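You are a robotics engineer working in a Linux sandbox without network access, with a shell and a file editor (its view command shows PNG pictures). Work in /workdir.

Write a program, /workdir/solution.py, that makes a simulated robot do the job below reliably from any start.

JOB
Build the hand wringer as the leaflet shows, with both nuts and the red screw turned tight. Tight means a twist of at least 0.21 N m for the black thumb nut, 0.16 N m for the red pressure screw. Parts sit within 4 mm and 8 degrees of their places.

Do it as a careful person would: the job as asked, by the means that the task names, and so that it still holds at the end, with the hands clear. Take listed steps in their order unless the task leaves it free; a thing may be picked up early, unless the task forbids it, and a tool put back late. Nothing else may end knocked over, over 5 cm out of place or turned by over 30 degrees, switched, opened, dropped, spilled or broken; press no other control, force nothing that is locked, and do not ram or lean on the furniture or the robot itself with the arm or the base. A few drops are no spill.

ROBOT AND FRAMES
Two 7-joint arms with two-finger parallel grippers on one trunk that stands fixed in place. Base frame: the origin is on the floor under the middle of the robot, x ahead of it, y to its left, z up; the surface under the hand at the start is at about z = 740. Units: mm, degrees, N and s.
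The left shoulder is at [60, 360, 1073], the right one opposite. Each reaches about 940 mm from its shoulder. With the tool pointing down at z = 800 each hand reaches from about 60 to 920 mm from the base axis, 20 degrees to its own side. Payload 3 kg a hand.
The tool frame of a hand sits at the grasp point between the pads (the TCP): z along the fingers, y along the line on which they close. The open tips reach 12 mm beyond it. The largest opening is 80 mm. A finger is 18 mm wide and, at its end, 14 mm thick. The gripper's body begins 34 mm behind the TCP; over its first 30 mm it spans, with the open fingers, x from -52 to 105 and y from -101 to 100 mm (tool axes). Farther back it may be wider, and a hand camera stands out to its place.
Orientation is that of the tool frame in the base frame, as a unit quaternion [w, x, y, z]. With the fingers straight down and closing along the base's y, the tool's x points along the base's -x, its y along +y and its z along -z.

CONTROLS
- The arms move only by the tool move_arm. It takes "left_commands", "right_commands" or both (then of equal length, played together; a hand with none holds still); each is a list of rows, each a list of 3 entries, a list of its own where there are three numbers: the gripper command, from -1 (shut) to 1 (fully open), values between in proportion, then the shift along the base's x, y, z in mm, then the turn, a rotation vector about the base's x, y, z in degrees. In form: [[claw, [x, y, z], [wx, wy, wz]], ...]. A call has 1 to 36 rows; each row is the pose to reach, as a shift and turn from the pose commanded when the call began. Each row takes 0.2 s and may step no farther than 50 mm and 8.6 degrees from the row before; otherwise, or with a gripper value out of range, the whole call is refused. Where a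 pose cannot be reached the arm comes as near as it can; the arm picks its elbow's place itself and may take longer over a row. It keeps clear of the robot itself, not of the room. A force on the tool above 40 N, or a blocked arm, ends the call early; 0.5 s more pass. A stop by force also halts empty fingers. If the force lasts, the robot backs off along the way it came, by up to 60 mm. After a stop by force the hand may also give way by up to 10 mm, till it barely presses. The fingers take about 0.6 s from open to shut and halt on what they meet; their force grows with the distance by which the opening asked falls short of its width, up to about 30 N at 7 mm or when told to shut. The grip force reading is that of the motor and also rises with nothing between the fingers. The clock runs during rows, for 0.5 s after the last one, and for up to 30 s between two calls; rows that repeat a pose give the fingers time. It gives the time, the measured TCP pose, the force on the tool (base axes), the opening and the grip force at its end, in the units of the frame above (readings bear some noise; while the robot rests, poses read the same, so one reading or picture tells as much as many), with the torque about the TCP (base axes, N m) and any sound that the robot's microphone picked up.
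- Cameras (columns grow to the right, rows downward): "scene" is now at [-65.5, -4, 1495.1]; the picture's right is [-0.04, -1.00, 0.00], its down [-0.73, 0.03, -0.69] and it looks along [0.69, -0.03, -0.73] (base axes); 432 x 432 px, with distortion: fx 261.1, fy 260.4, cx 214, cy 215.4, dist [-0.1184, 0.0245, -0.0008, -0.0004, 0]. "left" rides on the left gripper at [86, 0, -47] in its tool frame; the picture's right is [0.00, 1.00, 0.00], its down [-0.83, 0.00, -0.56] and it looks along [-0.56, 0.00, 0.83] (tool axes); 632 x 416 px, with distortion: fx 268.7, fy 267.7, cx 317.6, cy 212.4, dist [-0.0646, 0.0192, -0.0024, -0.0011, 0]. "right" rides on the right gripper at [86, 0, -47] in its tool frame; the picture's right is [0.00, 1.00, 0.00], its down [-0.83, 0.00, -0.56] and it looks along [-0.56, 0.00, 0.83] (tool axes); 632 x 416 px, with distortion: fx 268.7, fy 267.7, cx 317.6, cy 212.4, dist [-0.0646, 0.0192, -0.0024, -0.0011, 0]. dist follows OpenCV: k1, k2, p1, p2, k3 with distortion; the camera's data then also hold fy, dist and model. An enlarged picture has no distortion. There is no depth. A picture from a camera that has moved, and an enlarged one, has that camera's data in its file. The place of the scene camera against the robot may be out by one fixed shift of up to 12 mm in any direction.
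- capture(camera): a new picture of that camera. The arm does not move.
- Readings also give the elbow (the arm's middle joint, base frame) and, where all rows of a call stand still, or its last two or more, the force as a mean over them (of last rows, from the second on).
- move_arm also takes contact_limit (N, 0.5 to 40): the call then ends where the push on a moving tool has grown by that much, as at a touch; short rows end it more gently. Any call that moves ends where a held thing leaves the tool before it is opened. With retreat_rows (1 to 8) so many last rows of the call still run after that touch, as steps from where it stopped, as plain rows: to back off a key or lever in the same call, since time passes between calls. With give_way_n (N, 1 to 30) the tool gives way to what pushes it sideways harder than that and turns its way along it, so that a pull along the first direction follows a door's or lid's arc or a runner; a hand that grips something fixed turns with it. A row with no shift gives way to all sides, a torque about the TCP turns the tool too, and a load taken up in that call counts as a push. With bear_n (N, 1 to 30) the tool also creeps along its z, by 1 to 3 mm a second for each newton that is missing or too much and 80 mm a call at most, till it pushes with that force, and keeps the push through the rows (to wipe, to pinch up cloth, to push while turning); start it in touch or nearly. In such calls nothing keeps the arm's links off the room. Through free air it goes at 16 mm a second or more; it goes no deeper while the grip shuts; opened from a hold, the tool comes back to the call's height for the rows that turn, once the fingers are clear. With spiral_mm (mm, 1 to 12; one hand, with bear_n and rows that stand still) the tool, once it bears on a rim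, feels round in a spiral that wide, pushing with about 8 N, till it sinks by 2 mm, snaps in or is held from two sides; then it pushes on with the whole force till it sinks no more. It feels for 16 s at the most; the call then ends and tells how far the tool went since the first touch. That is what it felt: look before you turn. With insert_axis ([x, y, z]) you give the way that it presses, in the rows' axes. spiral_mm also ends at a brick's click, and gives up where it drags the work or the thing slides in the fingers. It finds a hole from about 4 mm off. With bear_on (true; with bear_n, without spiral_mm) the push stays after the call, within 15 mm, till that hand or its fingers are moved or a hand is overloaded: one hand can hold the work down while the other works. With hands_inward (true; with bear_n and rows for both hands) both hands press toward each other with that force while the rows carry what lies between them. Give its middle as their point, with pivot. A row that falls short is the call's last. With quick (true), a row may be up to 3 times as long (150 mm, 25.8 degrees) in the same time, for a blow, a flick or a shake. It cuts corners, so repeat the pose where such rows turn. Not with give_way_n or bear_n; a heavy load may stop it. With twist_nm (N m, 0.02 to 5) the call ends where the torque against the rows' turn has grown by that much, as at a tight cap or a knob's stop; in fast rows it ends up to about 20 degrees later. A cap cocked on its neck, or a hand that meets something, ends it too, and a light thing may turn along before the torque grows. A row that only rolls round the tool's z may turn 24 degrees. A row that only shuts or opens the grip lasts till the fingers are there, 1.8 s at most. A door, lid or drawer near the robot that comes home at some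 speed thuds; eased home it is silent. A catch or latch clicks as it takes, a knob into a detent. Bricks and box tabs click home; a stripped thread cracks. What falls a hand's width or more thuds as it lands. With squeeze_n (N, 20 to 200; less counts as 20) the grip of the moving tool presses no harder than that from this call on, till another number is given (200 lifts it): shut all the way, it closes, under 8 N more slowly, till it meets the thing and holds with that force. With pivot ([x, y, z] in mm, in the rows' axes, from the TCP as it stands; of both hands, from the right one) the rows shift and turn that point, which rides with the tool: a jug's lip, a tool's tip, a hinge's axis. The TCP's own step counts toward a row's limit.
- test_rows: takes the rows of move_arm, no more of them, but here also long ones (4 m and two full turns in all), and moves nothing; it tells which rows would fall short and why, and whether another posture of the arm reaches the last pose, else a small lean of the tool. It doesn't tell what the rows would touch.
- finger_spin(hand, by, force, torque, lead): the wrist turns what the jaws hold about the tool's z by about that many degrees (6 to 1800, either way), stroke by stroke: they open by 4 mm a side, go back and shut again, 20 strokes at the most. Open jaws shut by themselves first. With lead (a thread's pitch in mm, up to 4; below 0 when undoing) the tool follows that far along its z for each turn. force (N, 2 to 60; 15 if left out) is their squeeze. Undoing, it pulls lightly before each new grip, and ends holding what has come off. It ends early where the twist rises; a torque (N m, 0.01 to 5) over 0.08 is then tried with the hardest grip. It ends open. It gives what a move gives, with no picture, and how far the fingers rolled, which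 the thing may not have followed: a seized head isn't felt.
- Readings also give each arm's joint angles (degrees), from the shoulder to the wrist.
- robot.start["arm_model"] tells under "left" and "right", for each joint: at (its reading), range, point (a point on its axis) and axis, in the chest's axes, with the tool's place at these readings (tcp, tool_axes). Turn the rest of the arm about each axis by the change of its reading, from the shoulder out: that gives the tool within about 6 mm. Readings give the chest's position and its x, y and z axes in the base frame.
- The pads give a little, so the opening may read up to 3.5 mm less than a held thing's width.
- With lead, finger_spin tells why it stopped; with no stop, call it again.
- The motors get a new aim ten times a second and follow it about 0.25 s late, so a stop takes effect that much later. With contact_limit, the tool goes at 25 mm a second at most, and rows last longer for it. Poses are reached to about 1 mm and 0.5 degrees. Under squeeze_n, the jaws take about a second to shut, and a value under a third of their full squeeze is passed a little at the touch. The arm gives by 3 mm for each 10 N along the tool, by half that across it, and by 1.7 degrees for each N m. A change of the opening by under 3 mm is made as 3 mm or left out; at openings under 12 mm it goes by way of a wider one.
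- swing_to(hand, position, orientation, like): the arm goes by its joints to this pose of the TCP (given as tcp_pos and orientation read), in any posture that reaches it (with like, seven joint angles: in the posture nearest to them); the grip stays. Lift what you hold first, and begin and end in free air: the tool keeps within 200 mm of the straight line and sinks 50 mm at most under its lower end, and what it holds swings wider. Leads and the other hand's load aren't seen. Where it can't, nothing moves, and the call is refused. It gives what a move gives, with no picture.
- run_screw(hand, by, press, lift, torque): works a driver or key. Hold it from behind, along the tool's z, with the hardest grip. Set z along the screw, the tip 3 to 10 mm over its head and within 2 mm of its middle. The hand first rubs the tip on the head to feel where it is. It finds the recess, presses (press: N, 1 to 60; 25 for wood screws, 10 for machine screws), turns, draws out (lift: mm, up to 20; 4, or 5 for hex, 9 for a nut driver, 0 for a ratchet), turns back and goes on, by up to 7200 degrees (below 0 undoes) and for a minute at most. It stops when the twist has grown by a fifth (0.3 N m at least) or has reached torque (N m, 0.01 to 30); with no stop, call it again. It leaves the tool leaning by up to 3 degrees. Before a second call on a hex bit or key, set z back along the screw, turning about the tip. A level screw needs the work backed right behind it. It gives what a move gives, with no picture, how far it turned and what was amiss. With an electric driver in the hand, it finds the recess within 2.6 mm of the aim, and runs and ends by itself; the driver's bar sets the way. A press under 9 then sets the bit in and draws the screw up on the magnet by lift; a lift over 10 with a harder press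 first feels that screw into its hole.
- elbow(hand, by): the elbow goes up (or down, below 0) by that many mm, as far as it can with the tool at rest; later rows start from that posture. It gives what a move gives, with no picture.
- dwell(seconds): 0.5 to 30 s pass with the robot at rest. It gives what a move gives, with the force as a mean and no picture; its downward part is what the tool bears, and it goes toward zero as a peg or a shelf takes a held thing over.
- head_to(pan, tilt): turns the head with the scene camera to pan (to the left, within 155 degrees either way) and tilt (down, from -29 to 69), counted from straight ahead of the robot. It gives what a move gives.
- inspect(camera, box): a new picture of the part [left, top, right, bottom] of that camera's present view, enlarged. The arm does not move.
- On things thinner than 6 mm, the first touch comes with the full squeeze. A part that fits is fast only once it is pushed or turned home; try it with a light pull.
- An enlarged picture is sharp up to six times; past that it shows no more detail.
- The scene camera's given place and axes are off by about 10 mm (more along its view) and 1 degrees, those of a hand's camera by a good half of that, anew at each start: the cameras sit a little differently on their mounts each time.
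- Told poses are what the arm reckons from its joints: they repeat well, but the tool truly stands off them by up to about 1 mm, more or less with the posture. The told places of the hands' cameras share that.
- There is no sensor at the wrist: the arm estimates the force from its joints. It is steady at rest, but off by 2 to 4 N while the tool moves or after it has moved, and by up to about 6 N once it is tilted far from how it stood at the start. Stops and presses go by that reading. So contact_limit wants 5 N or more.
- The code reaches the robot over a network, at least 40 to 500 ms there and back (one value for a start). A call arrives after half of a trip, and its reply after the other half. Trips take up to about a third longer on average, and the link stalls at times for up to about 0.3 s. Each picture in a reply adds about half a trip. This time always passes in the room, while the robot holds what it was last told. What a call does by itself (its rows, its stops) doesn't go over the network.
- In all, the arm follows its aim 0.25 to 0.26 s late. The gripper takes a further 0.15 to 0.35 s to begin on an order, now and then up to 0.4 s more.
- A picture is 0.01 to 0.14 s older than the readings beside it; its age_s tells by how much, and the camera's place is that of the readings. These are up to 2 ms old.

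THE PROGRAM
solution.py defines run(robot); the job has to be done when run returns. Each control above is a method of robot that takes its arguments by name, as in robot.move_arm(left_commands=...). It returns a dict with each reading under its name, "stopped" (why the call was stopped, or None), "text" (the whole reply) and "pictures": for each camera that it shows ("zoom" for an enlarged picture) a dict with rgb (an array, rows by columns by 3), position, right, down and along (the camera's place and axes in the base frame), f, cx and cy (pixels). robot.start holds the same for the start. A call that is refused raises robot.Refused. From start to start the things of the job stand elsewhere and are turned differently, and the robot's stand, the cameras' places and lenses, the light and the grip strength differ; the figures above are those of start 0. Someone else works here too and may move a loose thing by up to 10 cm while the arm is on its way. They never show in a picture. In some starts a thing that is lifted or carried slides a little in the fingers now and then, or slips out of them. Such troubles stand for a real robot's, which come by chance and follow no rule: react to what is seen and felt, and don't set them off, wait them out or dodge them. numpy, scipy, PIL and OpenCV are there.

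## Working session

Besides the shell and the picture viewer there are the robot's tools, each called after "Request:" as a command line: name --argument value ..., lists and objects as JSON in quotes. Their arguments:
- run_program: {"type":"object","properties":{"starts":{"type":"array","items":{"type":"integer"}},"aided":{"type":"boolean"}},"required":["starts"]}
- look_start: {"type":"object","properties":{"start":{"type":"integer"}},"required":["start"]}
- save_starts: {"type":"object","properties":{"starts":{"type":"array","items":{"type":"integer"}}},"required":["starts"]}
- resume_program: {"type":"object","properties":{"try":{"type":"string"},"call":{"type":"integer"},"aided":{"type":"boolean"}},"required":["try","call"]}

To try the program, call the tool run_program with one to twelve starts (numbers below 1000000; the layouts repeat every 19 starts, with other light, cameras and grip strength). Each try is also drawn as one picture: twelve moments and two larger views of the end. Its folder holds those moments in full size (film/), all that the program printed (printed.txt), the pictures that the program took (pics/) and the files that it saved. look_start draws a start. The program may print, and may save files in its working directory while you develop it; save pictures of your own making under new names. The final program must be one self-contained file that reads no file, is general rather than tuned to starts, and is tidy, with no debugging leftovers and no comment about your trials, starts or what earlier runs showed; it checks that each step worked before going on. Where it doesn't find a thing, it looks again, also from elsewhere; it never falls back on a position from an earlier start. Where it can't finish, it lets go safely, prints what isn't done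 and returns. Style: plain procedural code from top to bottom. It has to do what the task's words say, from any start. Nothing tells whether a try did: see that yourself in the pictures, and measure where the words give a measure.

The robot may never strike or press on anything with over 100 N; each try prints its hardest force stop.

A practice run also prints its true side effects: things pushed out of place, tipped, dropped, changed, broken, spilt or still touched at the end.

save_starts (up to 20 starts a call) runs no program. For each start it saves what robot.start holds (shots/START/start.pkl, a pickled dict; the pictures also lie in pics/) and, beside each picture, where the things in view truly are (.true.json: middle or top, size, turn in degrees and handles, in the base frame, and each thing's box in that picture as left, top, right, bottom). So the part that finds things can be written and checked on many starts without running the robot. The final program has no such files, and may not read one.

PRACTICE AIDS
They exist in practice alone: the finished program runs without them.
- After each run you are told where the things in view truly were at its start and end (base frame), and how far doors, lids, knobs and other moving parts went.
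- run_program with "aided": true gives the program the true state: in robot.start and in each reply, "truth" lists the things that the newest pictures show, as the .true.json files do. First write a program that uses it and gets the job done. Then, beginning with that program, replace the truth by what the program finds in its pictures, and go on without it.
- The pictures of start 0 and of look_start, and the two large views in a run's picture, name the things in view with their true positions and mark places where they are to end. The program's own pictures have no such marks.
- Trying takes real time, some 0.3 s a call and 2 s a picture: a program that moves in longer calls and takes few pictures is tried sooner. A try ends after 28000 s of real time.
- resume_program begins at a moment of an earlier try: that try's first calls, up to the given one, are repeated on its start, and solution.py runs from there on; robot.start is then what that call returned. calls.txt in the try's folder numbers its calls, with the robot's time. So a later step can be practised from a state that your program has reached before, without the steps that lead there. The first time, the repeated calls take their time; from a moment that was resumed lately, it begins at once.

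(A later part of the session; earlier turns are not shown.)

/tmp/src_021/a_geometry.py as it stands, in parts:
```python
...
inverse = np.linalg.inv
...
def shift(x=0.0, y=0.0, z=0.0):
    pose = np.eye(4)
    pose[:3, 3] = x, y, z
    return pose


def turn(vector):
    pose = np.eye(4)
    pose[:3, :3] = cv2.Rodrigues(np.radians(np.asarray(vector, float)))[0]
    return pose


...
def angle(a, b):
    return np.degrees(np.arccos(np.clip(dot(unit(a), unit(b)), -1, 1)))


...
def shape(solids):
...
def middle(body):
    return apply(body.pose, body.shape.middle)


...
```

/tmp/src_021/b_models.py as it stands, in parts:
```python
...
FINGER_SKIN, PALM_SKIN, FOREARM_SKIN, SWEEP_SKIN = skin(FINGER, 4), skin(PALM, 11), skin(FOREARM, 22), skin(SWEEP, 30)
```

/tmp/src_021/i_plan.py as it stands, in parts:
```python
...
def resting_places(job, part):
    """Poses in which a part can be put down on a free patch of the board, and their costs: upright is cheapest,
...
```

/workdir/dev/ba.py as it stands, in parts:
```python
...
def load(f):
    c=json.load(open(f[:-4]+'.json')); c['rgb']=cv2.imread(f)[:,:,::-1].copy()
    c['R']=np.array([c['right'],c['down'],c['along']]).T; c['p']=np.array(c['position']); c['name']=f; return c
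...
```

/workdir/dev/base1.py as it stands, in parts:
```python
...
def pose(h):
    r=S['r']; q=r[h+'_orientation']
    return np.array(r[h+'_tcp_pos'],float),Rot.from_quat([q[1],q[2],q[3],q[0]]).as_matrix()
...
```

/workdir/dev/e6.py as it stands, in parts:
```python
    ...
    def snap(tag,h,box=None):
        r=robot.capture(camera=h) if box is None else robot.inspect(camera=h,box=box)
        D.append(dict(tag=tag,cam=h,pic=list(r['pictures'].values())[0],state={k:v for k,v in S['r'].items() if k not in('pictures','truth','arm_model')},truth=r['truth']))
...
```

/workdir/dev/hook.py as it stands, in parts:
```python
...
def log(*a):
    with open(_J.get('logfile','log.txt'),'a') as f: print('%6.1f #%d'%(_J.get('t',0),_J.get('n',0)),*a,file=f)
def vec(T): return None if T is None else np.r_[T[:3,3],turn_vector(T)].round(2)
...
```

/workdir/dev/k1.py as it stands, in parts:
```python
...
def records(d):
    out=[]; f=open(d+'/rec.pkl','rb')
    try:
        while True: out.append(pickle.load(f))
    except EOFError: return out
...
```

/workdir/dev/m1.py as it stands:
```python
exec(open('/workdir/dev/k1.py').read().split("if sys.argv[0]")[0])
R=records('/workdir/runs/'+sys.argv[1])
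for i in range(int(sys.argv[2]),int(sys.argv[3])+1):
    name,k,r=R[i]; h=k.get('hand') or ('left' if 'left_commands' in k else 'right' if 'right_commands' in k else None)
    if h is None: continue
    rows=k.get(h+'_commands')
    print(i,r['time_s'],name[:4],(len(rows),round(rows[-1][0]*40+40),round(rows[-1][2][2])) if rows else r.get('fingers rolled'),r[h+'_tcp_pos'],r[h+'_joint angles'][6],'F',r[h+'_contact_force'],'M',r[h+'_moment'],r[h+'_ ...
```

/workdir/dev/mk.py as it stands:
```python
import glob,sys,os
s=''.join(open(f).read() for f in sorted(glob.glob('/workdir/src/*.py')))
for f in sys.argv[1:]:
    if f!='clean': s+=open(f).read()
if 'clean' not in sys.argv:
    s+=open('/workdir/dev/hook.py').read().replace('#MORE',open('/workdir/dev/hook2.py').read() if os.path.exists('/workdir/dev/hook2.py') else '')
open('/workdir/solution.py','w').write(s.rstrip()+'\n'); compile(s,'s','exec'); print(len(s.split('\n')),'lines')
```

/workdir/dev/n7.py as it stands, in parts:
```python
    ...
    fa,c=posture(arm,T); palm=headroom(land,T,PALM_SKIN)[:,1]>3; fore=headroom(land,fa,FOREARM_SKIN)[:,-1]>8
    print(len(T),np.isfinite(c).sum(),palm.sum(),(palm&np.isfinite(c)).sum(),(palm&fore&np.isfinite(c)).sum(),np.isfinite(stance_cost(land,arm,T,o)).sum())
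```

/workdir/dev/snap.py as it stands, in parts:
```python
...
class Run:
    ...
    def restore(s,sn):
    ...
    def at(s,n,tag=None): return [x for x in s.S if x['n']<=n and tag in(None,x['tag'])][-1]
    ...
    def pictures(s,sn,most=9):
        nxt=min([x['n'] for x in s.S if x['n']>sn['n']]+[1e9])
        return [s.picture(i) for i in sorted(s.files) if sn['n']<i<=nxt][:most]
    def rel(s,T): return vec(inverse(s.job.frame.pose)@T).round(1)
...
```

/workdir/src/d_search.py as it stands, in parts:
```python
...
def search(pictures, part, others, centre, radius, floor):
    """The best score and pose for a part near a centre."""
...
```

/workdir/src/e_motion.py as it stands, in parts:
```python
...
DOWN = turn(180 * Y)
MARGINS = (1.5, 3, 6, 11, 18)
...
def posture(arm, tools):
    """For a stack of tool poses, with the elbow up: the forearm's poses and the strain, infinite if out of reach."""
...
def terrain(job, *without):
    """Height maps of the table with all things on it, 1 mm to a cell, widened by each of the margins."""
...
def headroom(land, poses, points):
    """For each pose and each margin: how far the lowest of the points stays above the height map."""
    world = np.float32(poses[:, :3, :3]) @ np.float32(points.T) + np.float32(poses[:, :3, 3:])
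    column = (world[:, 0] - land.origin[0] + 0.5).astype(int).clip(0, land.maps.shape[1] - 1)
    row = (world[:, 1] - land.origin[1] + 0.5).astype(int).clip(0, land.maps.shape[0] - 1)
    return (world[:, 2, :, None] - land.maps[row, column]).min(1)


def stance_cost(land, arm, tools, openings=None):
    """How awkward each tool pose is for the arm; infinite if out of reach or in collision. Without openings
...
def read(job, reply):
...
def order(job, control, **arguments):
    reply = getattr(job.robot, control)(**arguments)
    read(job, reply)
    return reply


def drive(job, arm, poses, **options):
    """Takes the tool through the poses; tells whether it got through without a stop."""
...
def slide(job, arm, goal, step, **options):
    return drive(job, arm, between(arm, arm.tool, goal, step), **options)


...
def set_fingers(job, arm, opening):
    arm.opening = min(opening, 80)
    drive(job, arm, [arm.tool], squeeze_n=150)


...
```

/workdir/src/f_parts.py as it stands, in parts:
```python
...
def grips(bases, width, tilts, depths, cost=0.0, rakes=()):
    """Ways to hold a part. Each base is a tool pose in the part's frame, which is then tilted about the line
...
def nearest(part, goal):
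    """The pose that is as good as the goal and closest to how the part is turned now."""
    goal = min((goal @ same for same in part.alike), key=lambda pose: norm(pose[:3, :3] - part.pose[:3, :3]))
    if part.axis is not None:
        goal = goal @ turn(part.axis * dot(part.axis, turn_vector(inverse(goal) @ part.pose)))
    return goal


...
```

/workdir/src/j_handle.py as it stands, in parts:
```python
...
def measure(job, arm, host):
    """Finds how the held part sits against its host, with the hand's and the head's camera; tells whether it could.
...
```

```bash
cd /workdir && for s in 203 204; do dev/F 024_start$s | sed -n '/DONE top bar/,$p' | grep -E 'plan|measure' | head -5 | cut -c1-200;  n=$(dev/F 024_start$s | grep -m1 'rose to' | sed 's/.*#\([0-9]*\) .*/\1/'); python3 dev/m1.py 024_start$s $((n)) $((n+12)) | sed 's/, /,/g'; done
```

```text
1029.3 #532 plan thumb nut right 6.9 w 27.5 41.5 pick [93.8 -210.8 23. 8.1 18.9 -32.9] put [20.4 125.1 237.5 23.5 9.7 -133.3] 2.8
1065.9 #544 measure True [22.8 124.7 255.2 0.4 0.8 -135.] in [1.7 -1.6 22.2 0.5 19.8 0.1] 0.88 0.5
1069.2 #547 measure True [22. 127.7 226.9 -0.1 -0.5 -134.9] in [1.8 -1.5 22.5 0.5 19.9 0.1] 0.88 0.4
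1071.2 #550 measure True [23. 127. 226.8 0.1 0. -134.9] in [2. -1.3 22.5 0.4 19.9 0.2] 0.87 0.3
1073.2 #553 measure True [21.9 126.9 227. 0.1 -0. -134.9] in [1.9 -1.2 22.4 0.4 19.9 0.2] 0.9 0.3
584 1266.4 fing 675.0 [536.7,78.9,976.3] -24.2 F [-0.8,0.8,0.2] M [-0.02,-0.06,0.2] 42.1 0.0
585 1267.3 move (1,41,0) [536.8,78.9,976.3] -24.2 F [-0.7,0.7,0.2] M [0.0,-0.05,0.2] 42.1 0.1
586 1270.9 move (14,41,106) [535.3,78.4,976.8] -124.7 F [-1.4,0.4,0.5] M [0.09,0.03,0.0] 42.1 0.1
587 1272.7 move (1,0,0) [535.6,78.6,976.7] -124.5 F [-0.6,2.7,0.7] M [0.02,0.11,0.15] 26.8 36.1
588 1274.7 move (6,0,-12) [535.3,78.9,976.7] -114.1 F [-0.6,0.1,1.5] M [-0.06,0.06,0.4] 26.6 36.6
589 1276.0 move (1,41,0) [535.5,78.8,976.6] -113.4 F [-0.4,0.7,1.4] M [-0.11,0.0,0.06] 40.5 0.1
590 1277.2 move (2,41,12) [535.4,78.6,976.8] -124.8 F [-1.6,0.7,0.8] M [0.03,-0.08,0.08] 40.5 0.0
591 1278.3 move (1,41,0) [535.5,78.6,976.8] -124.7 F [-1.5,0.6,0.7] M [0.05,-0.09,0.09] 40.5 0.1
592 1279.7 move (1,0,0) [535.4,78.6,976.7] -124.9 F [-2.5,-0.5,1.9] M [-0.24,-0.16,0.01] 27.0 36.3
593 1281.6 move (6,0,-12) [535.1,78.9,976.7] -114.2 F [-3.0,2.6,0.6] M [-0.14,-0.03,0.39] 26.6 35.5
594 1283.1 move (1,41,0) [536.1,78.1,976.8] -113.7 F [-1.1,0.5,-0.5] M [-0.05,-0.16,0.12] 40.5 0.1
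595 1284.2 move (2,41,12) [535.5,78.6,976.5] -124.6 F [-0.4,1.0,0.9] M [-0.1,-0.04,0.1] 40.5 0.1
596 1285.7 move (1,43,0) [535.4,78.6,976.5] -124.6 F [-0.4,1.0,0.9] M [-0.11,-0.04,0.1] 43.5 0.0
1114.4 #570 plan thumb nut right 2.0 w 27.5 41.5 pick [85.6 -340.2 14.7 -0. -0.2 130.2] put [22.3 127. 232. 0. -0. 120.] 3.1
1143.6 #582 measure True [22. 126.6 255.1 1.4 -0.9 119.8] in [0.9 -0.9 16. 0.3 1.4 -0.2] 0.93 0.4
1146.8 #585 measure True [22. 127.2 226.9 0.3 -0. 119.8] in [0.1 -1. 16.5 0.2 1.5 -0.2] 0.77 0.3
1149.3 #588 measure True [22.3 127. 218.1 -0.1 -0.4 119.8] in [0.7 -1.1 16. 0.1 1.4 -0.2] 0.88 0.2
1634.0 #736 plan thumb nut right 2.1 w 27.5 41.5 pick [86.3 -280.2 14.9 1.5 9.9 -15.7] put [-23.2 -127.2 231.9 14.4 1.9 -164.4] 2.5
605 1310.6 fing 679.0 [639.0,128.2,974.4] 26.3 F [-0.2,-1.0,0.2] M [0.04,-0.05,-0.03] 42.9 0.0
606 1312.0 move (1,41,0) [639.0,128.2,974.4] 26.3 F [-0.1,-1.0,0.3] M [0.04,-0.04,-0.03] 39.8 0.1
607 1315.7 move (14,41,103) [637.3,127.3,975.3] -71.2 F [0.9,0.1,1.1] M [-0.02,0.09,0.02] 39.8 0.1
608 1317.0 move (1,0,0) [637.4,127.6,974.5] -71.1 F [1.0,-0.1,2.2] M [-0.2,0.24,0.02] 27.3 21.4
609 1318.9 move (6,0,-12) [637.3,127.8,974.5] -59.9 F [1.3,0.9,2.5] M [-0.37,0.31,0.11] 26.8 20.9
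610 1320.2 move (1,41,0) [637.3,127.8,974.4] -59.8 F [1.0,1.3,1.4] M [-0.21,0.07,-0.01] 40.8 0.1
611 1321.4 move (2,41,12) [637.0,127.4,975.8] -71.2 F [-0.1,0.4,1.0] M [-0.03,0.08,-0.07] 40.8 0.1
612 1333.8 fing 2.0 [637.3,127.6,976.1] -59.0 F [1.1,1.9,0.3] M [-0.29,-0.01,0.05] 42.6 0.0
613 1334.8 move (1,41,0) [637.3,127.6,976.0] -59.0 F [1.0,1.9,0.3] M [-0.29,-0.02,0.05] 42.6 0.0
614 1335.9 move (2,41,13) [638.0,127.8,974.3] -71.1 F [0.8,1.9,0.9] M [-0.08,0.0,0.06] 42.6 0.1
615 1337.8 move (1,0,0) [637.7,127.6,974.4] -71.2 F [2.1,3.0,1.2] M [-0.18,0.17,0.03] 27.3 21.3
616 1339.7 move (6,0,-12) [637.6,127.7,974.4] -60.3 F [0.7,1.5,0.8] M [-0.03,-0.09,0.07] 26.8 20.8
617 1341.0 move (1,41,0) [637.6,127.6,974.4] -59.8 F [0.6,0.9,0.8] M [-0.09,0.04,-0.09] 40.8 0.1
```

```bash
cd /workdir && sed -n '655,660p' runs/024_start200/calls.txt | cut -c1-160; python3 - <<'E'
exec(open('/workdir/dev/k1.py').read().split("if sys.argv[0]")[0])
R=records('/workdir/runs/024_start200'); print(R[657][2]['text'][-700:]); print({k:v for k,v in R[657][2].items() if 'left' not in k and 'right' not in k and k!='text'})
E
cat shots/100/pics/000_scene.true.json | head -c 600; ls dev
```

```text
655 1390.5 s move_arm
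656 1391.5 s move_arm
657 1440.5 s finger_spin
658 1441.9 s move_arm
659 1445.4 s move_arm
660 1446.6 s move_arm
opening: 80.1
left_grip_force: 0.0
left_joint angles: [0.4, -36.7, -17.3, 147.5, -11.3, 68.4, -69.4]
left_elbow: [-66.0, 384.8, 1373.1]
right_tcp_pos: [587.4, 77.8, 975.2]
right_orientation: [-0.005, -0.614, 0.789, -0.002]
right_contact_force: [1.1, -0.8, -0.1]
right_mean force: [1.04, -0.72, -0.24]
right_moment: [0.06, 0.09, 0.07]
right_opening: 42.7
right_grip_force: 0.0
right_joint angles: [24.0, 30.9, 19.2, 90.9, -11.3, 60.8, -29.5]
right_elbow: [258.2, -242.0, 1303.9]
chest position: [-0.2, -0.1, 1073.0]
chest axes: [[1.0, 0.0, 0.0], [0.0, 1.0, 0.0], [0.0, 0.0, 1.0]]
head pan, tilt: [0.1, 47.0]
fingers rolled: 675.0
strokes: 6
stopped: the twist at the wrist rose to the torque asked for
{'stopped': 'the twist at the wrist rose to the torque asked for', 'time_s': 1440.5, 'chest position': [-0.2, -0.1, 1073.0], 'chest axes': [[1.0, 0.0, 0.0], [0.0, 1.0, 0.0], [0.0, 0.0, 1.0]], 'head pan, tilt': [0.1, 47.0], 'fingers rolled': 675.0, 'strokes': 6, 'pictures': {}}
{"time_s": 0.0, "things": [{"name": "drip gutter", "centre": [425.0, -435.0, 761.0], "size": [210.0, 56.0, 24.0], "yaw": 0.0, "tilt": 0, "foot_top_z": [749.0, 773.0], "box": [300, 202, 331, 248]}, {"name": "crank roller", "centre": [344.0, -22.0, 765.0], "size": [356.0, 42.0, 85.0], "yaw": -90.0, "tilt": 78, "foot_top_z": [736.0, 795.0], "box": [162, 234, 263, 255]}, {"name": "plain roller", "centre": [425.0, 226.0, 770.0], "size": [282.0, 42.0, 42.0], "yaw": 0.0, "tilt": 2, "foot_top_z": [748.0, 792.0], "box": [135, 201, 153, 265]}, {"name": "bearing block", "centre": [600.0, 400.0, 764.0], "F
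L
S
ba.py
base0.py
base1.py
c1.py
calls.py
data
e1.py
e2.py
e3.py
e4.py
e5.py
e6.py
e7.py
e8.py
hook.py
hook2.py
k1.py
lay.py
lib.py
m1.py
m2.py
m3.py
m4.py
m5.py
m6.py
m7.py
m8.py
mk.py
n1.py
n10.py
n11.py
n12.py
n13.py
n14.py
n2.py
n3.py
n4.py
n5.py
n6.py
n7.py
n8.py
n9.py
p1.py
p2.py
replay.py
s1.py
s2.py
sets.py
snap.py
src_021
sub.py
sum.sh
t1.py
t2.py
t3.py
t4.py
t5.py
t6.py
w1.py
w2.py
```

```bash
cd /workdir && cat > dev/x1.py <<'E'


def run(robot):
    arm=Record(name='right',side=-1,held=None,opening=41,width=27)
    job=Record(robot=robot,arms=[arm]); read(job,robot.start)
    out=open('x.txt','w')
    def st(tag,pic=True):
        M=arm.moment[2]; j=arm.joints[6]; nut=''
        if pic:
            r=order(job,'capture',camera='right'); t=r['truth']; t=t['things'] if isinstance(t,dict) else t
            nut=[(x['yaw'],x['centre']) for x in t if 'nut' in x['name'] and x['centre'][2]>900]+[x['yaw'] for x in t if 'frame' in x['name']]
        print(tag,'j7',j,'Mz',M,'gap',arm.gap,nut,file=out,flush=True)
    def wind(total,step): drive(job,arm,[arm.tool@turn(a*Z) for a in np.arange(step,total+.1,step)])
    st('begin')
    home=shift(586.2,78.3,977)@shift(*-arm.tool[:3,3])@arm.tool@turn(-105*Z)
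    def back(): set_fingers(job,arm,41); st('  open'); slide(job,arm,home,3)
    slide(job,arm,home,3); st('home')
    set_fingers(job,arm,0); st('A grip')
    for k in range(6): wind(12,2); st('  slow12')
    back()
    set_fingers(job,arm,0); st('B grip',0)
    for k in range(3): wind(24,12); st('  fast24')
    order(job,'dwell',seconds=2); st('  dwell',0)
    back()
    for tq in (0.26,0.26,0.35,0.45):
        r=order(job,'finger_spin',hand='right',by=200,lead=1,force=25,torque=tq); st('spin %s %s %s'%(tq,r['fingers rolled'],r['stopped'])); slide(job,arm,home,3)
    set_fingers(job,arm,0); st('C grip',0)
    for k in range(3): wind(12,2); st('  slow12')
    back()
E
python3 dev/mk.py clean dev/x1.py
```

```text
1578 lines
```

Request:
resume_program --try "024_start200" --call 657 --aided true

```text
start 200: the program ran to its end; ended at 1570 s after 55 calls; force stops 0; side effects: none; picture: runs/025_start200/film.png
truly, at the start (base frame, mm): drip gutter middle [475.0, -485.0, 761.0], turned 0.0 degrees; crank roller middle [394.0, -72.0, 765.0], turned -90.0 degrees; plain roller middle [475.0, 176.0, 770.0], turned 0.0 degrees; bearing block middle [653.0, 375.0, 764.0], turned -77.0 degrees; red spring middle [650.0, 230.0, 761.0], turned -90.0 degrees; apron board middle [470.0, 265.0, 759.0], turned 0.0 degrees; bearing block middle [650.0, 290.0, 764.0], turned -90.0 degrees; red spring middle [650.0, 175.0, 761.0], turned -90.0 degrees; apron board middle [470.0, 347.0, 759.0], turned 0.0 degrees; black pressure beam middle [422.0, -307.0, 761.0], turned 174.0 degrees; green top bar middle [475.0, -392.0, 766.0], turned 0.0 degrees; black thumb nut middle [657.0, -392.0, 756.0], turned -34.0 degrees; black thumb nut middle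 [655.0, -283.0, 756.0], turned 93.0 degrees; red pressure screw middle [645.0, -480.0, 784.0], turned -90.0 degrees; screw holder middle [645.0, -480.0, 769.0], turned -90.0 degrees; wringer frame middle [565.0, -50.0, 860.0], turned -90.0 degrees
truly, at the end (base frame, mm): drip gutter middle [565.0, -50.0, 772.0], turned 89.0 degrees; crank roller middle [568.0, -89.0, 806.0], turned -90.0 degrees; plain roller middle [566.0, -50.0, 869.0], turned -90.0 degrees; bearing block middle [565.0, 78.0, 889.0], turned 90.0 degrees; red spring middle [563.0, -179.0, 906.0], turned -84.0 degrees; apron board middle [503.0, -50.0, 838.0], turned -90.0 degrees; bearing block middle [565.0, -178.0, 889.0], turned -90.0 degrees; red spring middle [564.0, 79.0, 906.0], turned -119.0 degrees; apron board middle [626.0, -51.0, 838.0], turned -90.0 degrees; black pressure beam middle [565.0, -50.0, 925.0], turned -90.0 degrees; green top bar middle [565.0, -51.0, 956.0], turned 90.0 degrees; black thumb nut middle [587.0, 78.0, 968.0], turned 25.0 degrees; red pressure screw middle [645.0, -480.0, 784.0], turned -90.0 degrees; wringer frame middle [565.0, -50.0, 860.0], turned -90.0 degrees; blue work board middle [500.0, -70.0, 747.0], turned -90.0 degrees
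```

```bash
cd /workdir && cat runs/025_start200/x.txt
```

```text
begin j7 -29.5 Mz 0.07 gap 42.7 [(30.0, [588.0, 78.0, 968.0]), -90.0]
home j7 -128.2 Mz 0.04 gap 42.7 [(30.0, [588.0, 78.0, 968.0]), -90.0]
A grip j7 -128.3 Mz 0.06 gap 27.3 [(30.0, [588.0, 78.0, 968.0]), -90.0]
  slow12 j7 -117.0 Mz 0.17 gap 26.6 [(30.0, [588.0, 78.0, 968.0]), -90.0]
  slow12 j7 -106.2 Mz 0.47 gap 26.9 [(29.0, [588.0, 78.0, 968.0]), -90.0]
  slow12 j7 -94.6 Mz 0.13 gap 27.3 [(29.0, [588.0, 78.0, 968.0]), -90.0]
  slow12 j7 -83.5 Mz 0.18 gap 26.6 [(29.0, [588.0, 78.0, 968.0]), -90.0]
  slow12 j7 -72.0 Mz 0.04 gap 27.3 [(28.0, [588.0, 78.0, 968.0]), -90.0]
  slow12 j7 -60.9 Mz 0.09 gap 26.9 [(28.0, [588.0, 78.0, 968.0]), -90.0]
  open j7 -60.8 Mz 0.07 gap 40.9 [(28.0, [588.0, 78.0, 968.0]), -90.0]
B grip j7 -127.5 Mz 0.05 gap 27.3 
  fast24 j7 -105.7 Mz 0.37 gap 26.9 [(28.0, [588.0, 78.0, 968.0]), -90.0]
  fast24 j7 -82.9 Mz 0.18 gap 26.6 [(28.0, [587.0, 78.0, 968.0]), -90.0]
  fast24 j7 -59.9 Mz 0.01 gap 26.9 [(28.0, [587.0, 78.0, 968.0]), -90.0]
  dwell j7 -59.8 Mz -0.08 gap 26.9 
  open j7 -59.6 Mz -0.02 gap 40.9 [(28.0, [587.0, 78.0, 968.0]), -90.0]
spin 0.26 17.0 the twist at the wrist rose to the torque asked for j7 -110.6 Mz -0.05 gap 42.7 [(28.0, [587.0, 78.0, 968.0]), -90.0]
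spin 0.26 17.0 the twist at the wrist rose to the torque asked for j7 -110.9 Mz 0.15 gap 42.7 [(28.0, [587.0, 78.0, 968.0]), -90.0]
spin 0.35 200.0 None j7 66.6 Mz 0.06 gap 42.0 [(26.0, [587.0, 78.0, 968.0]), -90.0]
spin 0.45 200.0 None j7 60.3 Mz -0.08 gap 42.7 [(26.0, [587.0, 78.0, 968.0]), -90.0]
C grip j7 -128.4 Mz -0.02 gap 26.9 
  slow12 j7 -117.1 Mz 0.2 gap 26.9 [(26.0, [587.0, 78.0, 968.0]), -90.0]
  slow12 j7 -106.4 Mz 0.45 gap 26.6 [(26.0, [587.0, 78.0, 968.0]), -90.0]
  slow12 j7 -94.5 Mz 0.37 gap 27.3 [(25.0, [587.0, 78.0, 968.0]), -90.0]
  open j7 -94.4 Mz 0.22 gap 41.3 [(25.0, [587.0, 78.0, 968.0]), -90.0]
```

```bash
cd /workdir && export OMP_NUM_THREADS=1 && cat > /tmp/d1.py <<'E'
exec(open('/workdir/dev/snap.py').read())
r=Run('024_start208'); sn=r.at(58,'measure'); job,part,arm=r.restore(sn); Q=r.pictures(sn,2); photograph=lambda *a:Q.pop(0)
print(measure(job,arm,job.frame),vec(inverse(arm.hold)@DOWN))
land=terrain(job,part); seat=job.frame.pose@part.seats[0]
def why(T):
    f,c=posture(arm,T[None]); return c,headroom(land,T[None],PALM_SKIN)[0],headroom(land,f,FOREARM_SKIN)[0]
T=shift(z=2.5)@nearest(part,seat)@inverse(arm.hold)
for dy in (-8,-4,0,2,4,8,12,16,20,30): print(dy,r.rel(shift(y=dy)@T)[:3],*why(shift(y=dy)@T))
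goals,costs=resting_places(job,part); tools=goals@inverse(arm.hold); s=stance_cost(land,arm,tools,np.full(len(tools),arm.gap+8))
for g,c,k in zip(goals,costs,s): print(r.rel(g)[[0,1,2,5]],round(c,1),round(k,1),end=' ; ')
E
python3 /tmp/d1.py; for d in runs/024_start* runs/021_start*; do dev/F $(basename $d) | grep -m1 -A3 'look drip' | grep -E 'plan|grasp|measure|look' | sed 's/.*look drip gutter True//; s/.*plan drip gutter//; s/.*grasp True//; s/.*measure True.* in//; s/pick.*put//' | cut -c1-44 | tr '\n' ' '; echo; done
```

```text
True [-0.57 -3.98 25.04  1.03 -0.77 90.9 ]
-8 [ -0.6 -12.   38.7] [0.05] [-112.66 -112.66 -124.03 -139.39 -139.42] [96.05 93.96 92.22 -7.4  -7.4 ]
-4 [-0.6 -8.  38.7] [0.05] [  61.58  -95.6  -112.66 -139.37 -139.42] [99.34 95.9  93.84 92.11 -7.41]
0 [-0.6 -4.  38.7] [0.05] [  61.58   61.58   61.56 -112.66 -139.4 ] [99.17 99.17 95.76 93.71 -7.42]
2 [-0.6 -2.  38.7] [0.05] [  61.58   61.57   61.56 -112.66 -139.39] [99.08 99.08 99.08 93.66 91.96]
4 [-0.6  0.  38.7] [0.05] [  61.58   61.57   61.56  -95.6  -139.39] [103.65  98.99  98.99  95.62  91.91]
8 [-0.6  4.  38.7] [0.05] [  61.57   61.57   61.55   61.54 -112.66] [117.45 113.82  99.82  98.81  93.48]
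12 [-0.6  8.  38.7] [0.05] [61.57 61.57 61.55 61.53 61.5 ] [126.01 120.33 117.24  98.64  95.34]
16 [-0.6 12.  38.7] [0.04] [61.57 61.56 61.55 61.53 61.5 ] [133.5  125.75 122.16 106.11  98.46]
20 [-0.6 16.  38.7] [0.04] [61.56 61.56 61.54 61.53 61.5 ] [139.15 133.21 127.27 111.5   99.25]
30 [-0.6 26.  38.7] [0.04] [61.55 61.55 61.53 61.52 61.49] [148.39 148.38 144.21 138.34 112.6 ]
[ 69.9 180.1  98.6   0. ] inf inf ; [ 69.9 180.1  84.6  30. ] inf inf ; [ 70.  180.   42.4  60. ] inf inf ; [ 70.  180.   34.3  90. ] inf inf ; [ 69.8 180.2 195.3 120. ] inf inf ; [ 69.8 180.2 195.2 150. ] inf inf ; [  69.9  180.1   98.6 -180. ] inf inf ; [  69.9  180.1   84.6 -150. ] inf inf ; [  70.   180.    42.4 -120. ] inf inf ; [ 70.  180.   34.3 -90. ] inf inf ; [ 69.8 180.2 195.3 -60. ] inf inf ; [ 69.8 180.2 195.2 -30. ] inf inf ; [-110.  -180.    38.7    0. ] inf 0.5 ; [-110.  -180.    42.5   30. ] inf inf ; [-110.  -180.    31.5   60. ] inf inf ; [-110.  -180.    19.9   90. ] inf 1.8 ; [-110.2 -179.8  222.   120. ] inf 0.4 ; [-110.1 -179.9   84.6  150. ] inf inf ; [-110.  -180.    38.1 -180. ] inf inf ; [-110.  -180.    42.5 -150. ] inf inf ; [-110.  -180.    31.5 -120. ] inf inf ; [-110.  -180.    19.9  -90. ] inf 0.7 ; [-110.2 -179.8  222.   -60. ] inf 0.2 ; [-110.1 -179.9   84.6  -30. ] inf 0.1 ;  [-91.4 -435.5 -0. 1. 0.5 -90.] 0.61 2.6  right 0.6 w 56 70  [0. 0. 31.2 0. -0. 90.]   55.6 [-90.3 -435.1 -0.1 1. 0.5 -89.9] 0.97  [-0.1 -0.9 20.7 -0.2 -0.4 89.9] 0.9 0.5 
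 [-89.9 -434.7 -0.3 1.4 0.7 -90.2] 0.58 2.7  right 2.0 w 56 70  [0. -0. 35.2 0. -0. 90.]  55.7 [-92.4 -434. -0.3 1.4 0.7 -89.9] 0.92  [-1. -3.2 24.9 0.7 -0.6 90.4] 0.9 0.5 
 [-91.4 -435.4 -0.1 -1.4 0. 89.5] 0.75 2.7  right 1.2 w 56 70  [0. 15. 31.2 0. -0. 90.]  55.5 [-93. -436. -0.1 -0. -1.4 -89.9] 0.67 
 [-89.6 -435.3 1.1 -1.2 0.2 89.6] 0.66 2.7  right 1.2 w 56 70  [0. 15. 31.2 0. -0. 90.]  55.6 [-93.5 -434.5 1.1 -0.2 -1.2 -89.8] 0.2  [-0.7 12. 21.4 -0.4 -0.6 90.] 0.94 0.5 
 [-91.6 -435. -0.8 -0.2 -1. -90.4] 0.78 2.4  right 0.6 w 56 70  [0. 0. 31.2 0. -0. 90.]   55.9 [-91.3 -435.2 -0.8 -0.1 -1. -89.8] 0.9  [-0. -0.7 20.8 -0.2 -0.8 90.2] 1.0 0.5 
 [-91. -435.7 0. -1.2 0.1 89.6] 0.69 2.7  right 1.3 w 56 70  [0. -0.8 31.3 -9.4 9.4 8  56.0 [-89.1 -436.5 0.1 -0.1 -1.2 -90.] 0.51  [0.2 -1.6 20.8 -9.4 8.8 89.6] 0.95 0.5 
 [-90.1 -435.3 0. 0.3 -1.4 -90.6] 0.72 2.6  right 1.3 w 56 70  [0. -0.8 31.3 -9.4 9.4 8  56.0 [-88.8 -435.3 0. 0.3 -1.4 -89.8] 0.72  [-0.6 -0.2 20.7 -9.1 8.1 89.6] 0.97 0.5 
 [-89.8 -434.9 -0.8 1.1 1. -90.] 0.83 2.8  right 2.0 w 56 70  [0. 0. 35.2 0. -0. 90.]   55.8 [-90. -435.5 -0.8 1.1 1. -89.9] 0.88  [-0.6 -0.2 24.3 0.6 -0.4 90.2] 0.8 0.5 
 [-90.2 -435.2 -0.2 1.6 0.3 -90.2] 0.64 2.9  right 2.0 w 56 70  [-0. 0. 35.2 0. -0. 90.]  55.8 [-92.9 -434.8 -0.2 1.6 0.3 -89.9] 0.88  [-0.6 -4. 25. 1. -0.8 90.9] 0.87 0.4 
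 [-91.3 -435.7 0.1 1.4 0.6 -90.2] 0.65 1.5  right 2.2 w 56 70  [0. 30. 31.2 0. -0. 90.]  55.9 [-89. -435.2 0.1 1.4 0.6 -89.9] 0.77 
 [-89.6 -434.8 0.1 -1.3 -0.1 89.4] 0.64 2.5  right 1.3 w 56 70  [0. -0.8 31.3 -9.4 9.4 8  55.8 [-89.2 -434.9 0.1 0.1 -1.3 -89.9] 0.78  [-0.3 -0.1 20.7 -9. 8.5 89.5] 0.92 0.5 
 [-89.5 -435. -0.4 1.1 0.9 -90.] 0.78 3.8  right 2.0 w 56 70  [0. 0. 35.2 0. -0. 90.]   55.7 [-90.6 -434.4 -0.4 1.1 0.9 -89.8] 0.94  [-0.4 -0.9 24.6 0.5 -0.4 90.4] 0.85 0.5 
 [-90.5 -434.8 -0.8 1. -1.2 90.] 0.66 1.8  right 2.0 w 56 70  [0. 0. 35.2 0. -0. 90.]   55.5 [-89.1 -434.6 -0.8 1.2 1. -89.9] 0.95  [1.3 0.2 25. 0.2 0.2 90.3] 0.88 0.4 
 [-89.8 -434.7 -0.8 1.5 -1.5 90.] 0.68 1.6  right 2.0 w 56 70  [-0. 0. 35.2 0. -0. 90.]  55.8 [-89.6 -434.2 -0.8 1.5 1.5 -89.9] 0.88  [-0.8 -0.1 25.4 0.4 -0.4 90.3] 0.79 0.3 
 [-90.1 -434.8 0.1 1.3 0.8 -90.1] 0.62 1.7  right 2.0 w 56 70  [-0. 0. 35.2 0. -0. 90.]  55.8 [-91.5 -434.3 0.1 1.3 0.8 -89.9] 0.93  [-0.3 -2.3 25.5 0.5 -0.1 90.5] 0.87 0.4 
 [-90.8 -434.5 -0.1 0.9 -1.3 89.9] 0.63 1.7  right 2.6 w 56 70  [0. 15. 35.2 0. -0. 90.]  55.6 [-87.6 -434.5 -0.1 1.3 0.9 -89.9] 0.89  [-0.1 17.7 25. 0.6 -0.1 90.] 0.86 0.3 
 [-90.7 -434.9 -0.4 0.8 -1.3 89.9] 0.62 1.7  right 2.0 w 56 70  [0. -0. 35.2 0. -0. 90.]  55.8 [-91.8 -434.3 -0.4 1.3 0.8 -89.9] 0.9  [-1. -2. 24.8 0.3 -0.7 90.4] 0.87 0.3 
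 [-186.3 -430.8 -1.4 -0.4 -0.9 -93.7] 0.77 1  right 2.8 w 56 70  [0. 0. 35.2 -9.4 9.4 89.  55.7 [-184.6 -432.2 -1.4 -0.4 -0.9 -93.3] 0  [0.6 1.1 23.4 -9.4 8.8 89.5] 0.93 0.3 

 [-90.8 -433.8 -2. -0.1 -0.6 -90.2] 0.78 1.7  right 1.9 w 56 70  [-0. 0. 35.2 0. -0. 90.]  55.6 [-89.2 -434.7 -2. -0.1 -0.6 -89.8] 0.9  [-0.6 0.6 28.7 -0.2 -0.6 90.3] 0.76 0.3 
 [-90.6 -435.1 0.7 1.1 -1.2 90.] 0.84 2.6  right 2.3 w 56 70  [0. 30. 31.2 0. -0. 90.]  55.8 [-88.7 -434.6 0.7 1.1 1.1 -90.] 0.9  [-0.1 30.8 20.9 0.2 0. 90.2] 0.9 0.3 
 [-90.4 -434.3 -1.7 -0.1 -0.8 -90.3] 0.82 1.  right 1.9 w 56 70  [0. 0. 35.2 0. -0. 90.]   55.7 [-88.9 -435.3 -1.6 -0.1 -0.8 -89.8] 0.  [0. 0.6 23. 0.1 -0.8 90.4] 0.91 0.4 
 [-89.3 -435. -1. 0.9 1.1 -90.] 0.76 1.7  right 2.0 w 56 70  [-0. 0. 35.2 0. -0. 90.]  55.9 [-88.4 -434.5 -1. 0.9 1.1 -89.9] 0.94  [-0.5 0.2 24.5 0.3 0.1 90.6] 0.91 0.3 
 [-90.5 -435. -1.8 -0. -0.9 -90.2] 0.76 1.6  right 2.7 w 56 70  [0. 0. 35.2 -9.4 9.4 89.  55.8 [-89.4 -435.9 -1.8 -0. -0.9 -89.8] 0.6  [-0.4 0.5 23. -10.2 8.4 89.5] 0.92 0.3 
```

```bash
cd /workdir && export OMP_NUM_THREADS=1 && cat > /tmp/d2.py <<'E'
exec(open('/workdir/dev/snap.py').read())
r=Run('024_start216'); sn=r.at(662,'plan'); job,part,arm=r.restore(sn); arm=job.arms[1]
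print(len(arm.balked))
def count(tag,*without,alike=None):
    land=terrain(job,part,*without); alike=alike or part.alike
    picks=np.array([part.pose@same@g.start for g in part.grips for same in alike]); op=np.repeat([g.opening for g in part.grips],len(alike))
    c=stance_cost(land,arm,picks,op); f,pc=posture(arm,picks); ok=np.isfinite(pc)&(angle(picks[:,:3,2],-Z)<72)
    palm=headroom(land,picks[ok],PALM_SKIN); fo=headroom(land,f[ok],FOREARM_SKIN)
    print(tag,'feasible',np.isfinite(c).sum(),c.min().round(1),'reach',ok.sum(),'palm',(palm>MARGINS).sum(0),'palm&fore',((palm[:,1:2]>3)&(fo>8)).sum(0))
    return picks[ok][palm[:,1]>3]
P=count('all'); 
for T in P[:12]: print(r.rel(T@DOWN))
count('fine',alike=[turn(a*Z) for a in range(0,360,5)])
count('no leaflet',job.leaflet); count('no other nut',*[p for p in job.parts if 'nut' in p.name]); count('no aprons',*[p for p in job.parts if 'apron' in p.name])
E
python3 /tmp/d2.py; python3 - <<'E'
import json,glob
for f in sorted(glob.glob('/workdir/shots/1??/pics/000_scene.true.json'))[:40]:
    t=json.load(open(f))['things']; L=[x for x in t if 'leaflet' in x['name']]; g=[x for x in t if 'gutter' in x['name']]
    if L and g: fx,fy=g[0]['centre'][0]+90,g[0]['centre'][1]+435; print(f[15:18],L[0]['centre'][0]-fx,L[0]['centre'][1]-fy,L[0]['yaw'],L[0]['size'] if '100' in f else '',[(x['centre'][0]-fx,x['centre'][1]-fy) for x in t if 'nut' in x['name']])
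E
```

```text
0
all feasible 0 inf reach 4635 palm [118  77  28   9   0] palm&fore [11  8  4  0  0]
[  91.7 -222.1   14.3   -1.6  -10.1  -20.8]
[  88.1 -231.4   14.2   -1.6  -10.1  -20.8]
[  91.2 -221.9   17.2   -1.6  -10.1  -20.8]
[  87.6 -231.3   17.2   -1.6  -10.1  -20.8]
[  92.5 -222.4   14.4    0.2   -0.2  -20.8]
[  88.9 -231.8   14.3    0.2   -0.2  -20.8]
[  92.5 -222.4   17.4    0.2   -0.2  -20.8]
[  88.9 -231.8   17.3    0.2   -0.2  -20.8]
[  97.2 -212.4   14.3    2.     9.6  -20.7]
[  97.3 -212.2   14.3    0.7    9.7   -5.8]
[  97.2 -212.4   14.3    2.     9.6  -20.7]
[  97.3 -212.2   14.3    0.7    9.7   -5.8]
fine feasible 1 5.6 reach 13941 palm [316 207  88  18   0] palm&fore [26 14  9  1  1]
no leaflet feasible 336 1.3 reach 4635 palm [1598 1425 1190  869  388] palm&fore [649 637 606 570 536]
no other nut feasible 0 inf reach 4635 palm [118  77  28   9   0] palm&fore [11  8  4  0  0]
no aprons feasible 0 inf reach 4635 palm [153 105  50  11   0] palm&fore [14 11  7  3  3]
103 268.0 -307.0 -80.0  [(85.0, -280.0), (85.0, -340.0)]
107 253.0 -302.0 -94.0  [(88.0, -225.0), (92.0, -368.0)]
113 257.0 -382.0 -98.0  [(85.0, -280.0), (83.0, -231.0)]
115 266.0 -371.0 -85.0  [(85.0, -280.0), (96.0, -211.0)]
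125 259.0 -300.0 -91.0  [(88.0, -319.0), (84.0, -365.0)]
126 253.0 -302.0 -94.0  [(88.0, -225.0), (92.0, -368.0)]
127 246.0 -372.0 -91.0  [(92.0, -211.0), (85.0, -340.0)]
132 257.0 -382.0 -98.0  [(85.0, -280.0), (83.0, -231.0)]
137 400.0 -315.0 -91.0  [(181.0, -239.0), (180.0, -344.0)]
```

```bash
cd /workdir && ls runs/024_start216/film | tail -4; python3 - <<'E'
import cv2
im=cv2.imread('/workdir/runs/024_start216/film.png'); print(im.shape); h=im.shape[0]; cv2.imwrite('/tmp/a.png',cv2.resize(im[int(h*0.55):],None,fx=0.8,fy=0.8,interpolation=cv2.INTER_AREA))
E
```

```text
08_906s.png
09_1066s.png
10_1254s.png
11_1464s.png
(1000, 1280, 3)
```

View /tmp/a.png

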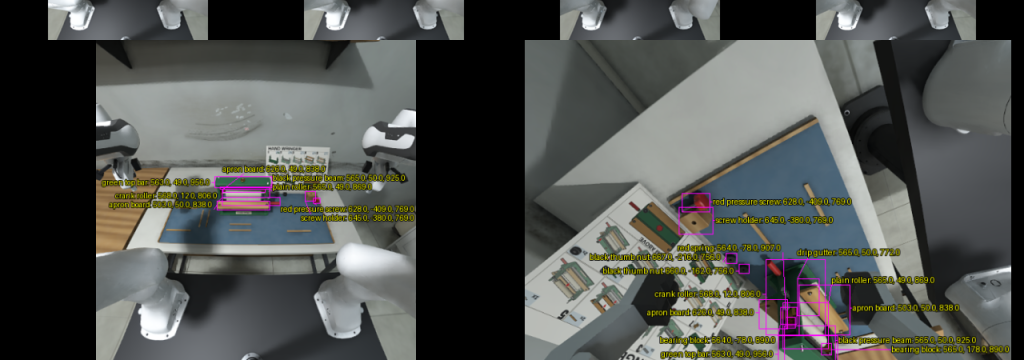

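```bash
cd /workdir && export OMP_NUM_THREADS=1 && python3 - <<'E'
import json,glob,re
T={}
for f in sorted(glob.glob('/workdir/shots/*/pics/000_*.true.json')):
    s=int(f.split('/')[3]); t=json.load(open(f))['things']; d=T.setdefault(s,{})
    for x in t:
        if 'leaflet' in x['name']: d['L']=x
        if 'plain' in x['name']: d['g']=x
M={}
for s,d in T.items():
    if len(d)==2: M[s%19]=(d['L']['centre'][0]-d['g']['centre'][0]-90,d['L']['centre'][1]-d['g']['centre'][1]+226,d['L']['yaw']+90,d['L']['size'])
E={}
for f in sorted(glob.glob('/workdir/runs/02[014]_start*/log.txt')):
    s=int(re.search(r'start(\d+)',f).group(1)); m=re.search(r'leaflet True \[(.*)\]',open(f).read())
    if m: v=[float(x) for x in m.group(1).split()]; E.setdefault(s%19,[]).append((round(v[0]),round(v[1]),round(v[5])))
for k in range(19): print(k,M.get(k),E.get(k))
E
cat > /tmp/d3.py <<'E'
exec(open('/workdir/dev/snap.py').read())
r=Run('024_start216'); sn=r.at(662,'plan'); job,part,arm=r.restore(sn); arm=job.arms[1]
land=terrain(job,part)
def count(tag,G,alike):
    picks=np.array([part.pose@same@g.start for g in G for same in alike]); op=np.repeat([g.opening for g in G],len(alike))
    f,pc=posture(arm,picks); ok=np.isfinite(pc)&(angle(picks[:,:3,2],-Z)<72); picks,f,op=picks[ok],f[ok],op[ok]
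    ok=headroom(land,picks,PALM_SKIN)[:,1]>3; picks,f,op=picks[ok],f[ok],op[ok]
    for side in (0,180):
        fi=picks@turn(side*Z); fi[:,:3,3]+=fi[:,:3,1]*op[:,None]/2; ok=headroom(land,fi,FINGER_SKIN)[:,0]>1; picks,f,op=picks[ok],f[ok],op[ok]
    fo=headroom(land,f,FOREARM_SKIN)>8; pa=headroom(land,picks,PALM_SKIN)>MARGINS
    print(tag,'forearm margins',fo.sum(0),'palm margins at forearm 11',pa[fo[:,3]].sum(0),'at 18',pa[fo[:,4]].sum(0)); return picks[fo[:,3]&pa[:,2]]
fine=[turn(a*Z) for a in range(0,360,5)]
count('now',part.grips,part.alike); count('fine',part.grips,fine)
for roll in (6,9,12):
    G=grips([shift(z=z)@DOWN@turn(s*roll*X) for z in (9.5,12.5) for s in (1,-1)],27.5,range(-50,51,10),(5,8),2,(11,21))
    P=count('roll%d'%roll,G,part.alike)
    for T in P[:4]: print('   ',r.rel(T@DOWN))
E
python3 /tmp/d3.py
```

```text
0 (297.0, -352.0, 0.0, [420.0, 193.0, 265.0]) [(200, -350, 0)]
1 (266.0, -371.0, 5.0, [420.0, 193.0, 265.0]) [(170, -375, 4), (170, -375, 4), (164, -370, 4)]
2 None None
3 None [(162, -325, 8), (162, -325, 8)]
4 (305.0, -311.0, -1.0, [420.0, 193.0, 265.0]) [(210, -305, -2), (210, -300, 0)]
5 (293.0, -367.0, -4.0, [420.0, 193.0, 265.0]) [(196, -360, -4)]
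6 None [(144, -395, -4), (144, -395, -4)]
7 (237.0, -348.0, 1.0, [420.0, 193.0, 265.0]) [(136, -350, 2), (141, -350, 2)]
8 (268.0, -307.0, 10.0, [420.0, 193.0, 265.0]) [(170, -310, 10), (172, -320, 10)]
9 None [(189, -330, -2), (189, -330, -2)]
10 None [(181, -295, -4), (181, -295, -4)]
11 (259.0, -300.0, -1.0, [420.0, 193.0, 265.0]) [(160, -300, 0), (160, -285, 0)]
12 (253.0, -302.0, -4.0, [420.0, 193.0, 265.0]) [(157, -280, -4)]
13 (246.0, -372.0, -1.0, [420.0, 193.0, 265.0]) [(148, -365, -2)]
14 None [(163, -370, -2), (163, -370, -2), (163, -370, -2)]
15 (283.0, -260.0, 1.0, [420.0, 193.0, 265.0]) [(185, -245, 0), (185, -245, 0), (183, -265, 2)]
16 None [(205, -280, 0), (205, -270, 0)]
17 None [(164, -400, -4), (164, -390, -4)]
18 (257.0, -381.0, -8.0, [420.0, 193.0, 265.0]) [(162, -364, -8), (162, -364, -8)]
now forearm margins [7 5 2 0 0] palm margins at forearm 11 [0 0 0 0 0] at 18 [0 0 0 0 0]
fine forearm margins [21 11  7  1  1] palm margins at forearm 11 [1 1 0 0 0] at 18 [1 1 0 0 0]
roll6 forearm margins [2 2 0 0 0] palm margins at forearm 11 [0 0 0 0 0] at 18 [0 0 0 0 0]
roll9 forearm margins [0 0 0 0 0] palm margins at forearm 11 [0 0 0 0 0] at 18 [0 0 0 0 0]
roll12 forearm margins [0 0 0 0 0] palm margins at forearm 11 [0 0 0 0 0] at 18 [0 0 0 0 0]
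```

```bash
cd /workdir && export OMP_NUM_THREADS=1 && cat > /tmp/d4.py <<'E'
exec(open('/workdir/dev/snap.py').read())
r=Run('024_start216'); sn=r.at(662,'plan'); job,part,arm=r.restore(sn); arm=job.arms[1]
rng=np.random.default_rng(0); N=60000
V=rng.uniform((-180,-60,-15,7,-21),(180,60,15,20,21),(N,5))
def count(tag,land,sel=slice(None)):
    v=V[sel]; picks=np.array([shift(*middle(part)[:2],job.frame.pose[2,3]+z)@turn(y*Z)@DOWN@turn(ro*X)@turn(t*Y)@shift(0,rk,-5) for y,t,ro,z,rk in v]); op=(27.5+2*(4+abs(v[:,4]))).clip(0,80)
    f,pc=posture(arm,picks); ok=np.isfinite(pc)&(angle(picks[:,:3,2],-Z)<72); picks,f,op,v=picks[ok],f[ok],op[ok],v[ok]
    H=lambda P,S:np.vstack([headroom(land,p,S) for p in np.array_split(P,len(P)//500+1)])
    for side in (0,180):
        fi=picks@turn(side*Z); fi[:,:3,3]+=fi[:,:3,1]*op[:,None]/2; ok=H(fi,FINGER_SKIN)[:,0]>1; picks,f,op,v=picks[ok],f[ok],op[ok],v[ok]
    pa=(H(picks,PALM_SKIN)>MARGINS).sum(1); fo=(H(f,FOREARM_SKIN)>8).sum(1)
    print(tag); print(np.array([[((pa>=a)&(fo>=b)).sum() for b in (2,3,4,5)] for a in (2,3,4,5)]).tolist())
    for k in np.argsort(-np.minimum(pa+1,fo)-0.1*(pa+fo)+v[:,3]/100)[:5]: print('  ',v[k].round(),pa[k],fo[k])
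count('all',terrain(job,part))
count('no other nut',terrain(job,*[p for p in job.parts if 'nut' in p.name]))
count('empty frame',terrain(job,part,*[p for p in job.parts if p.seat is not None]))
E
python3 /tmp/d4.py
```

```text
all
[[59, 51, 43, 28], [28, 24, 21, 12], [6, 6, 6, 6], [0, 0, 0, 0]]
   [143.  15.   4.  17.  19.] 4 5
   [146.  17.  11.  17. -14.] 4 5
   [144.  16.   7.  19.  10.] 4 5
   [152.  18.   8.  20.  -7.] 4 5
   [146.  17.   8.  20.   2.] 4 5
no other nut
[[61, 51, 43, 28], [28, 24, 21, 12], [6, 6, 6, 6], [0, 0, 0, 0]]
   [143.  15.   4.  17.  19.] 4 5
   [146.  17.  11.  17. -14.] 4 5
   [144.  16.   7.  19.  10.] 4 5
   [152.  18.   8.  20.  -7.] 4 5
   [146.  17.   8.  20.   2.] 4 5
empty frame
[[258, 217, 177, 135], [145, 124, 98, 76], [32, 25, 17, 14], [2, 1, 0, 0]]
   [-28. -14.   1.  14. -20.] 4 5
   [-127.   36.   -1.   15.  -19.] 4 5
   [143.  15.   4.  17.  19.] 4 5
   [144.  18.  10.  17.  -1.] 4 5
   [146.  17.  11.  17. -14.] 4 5
```

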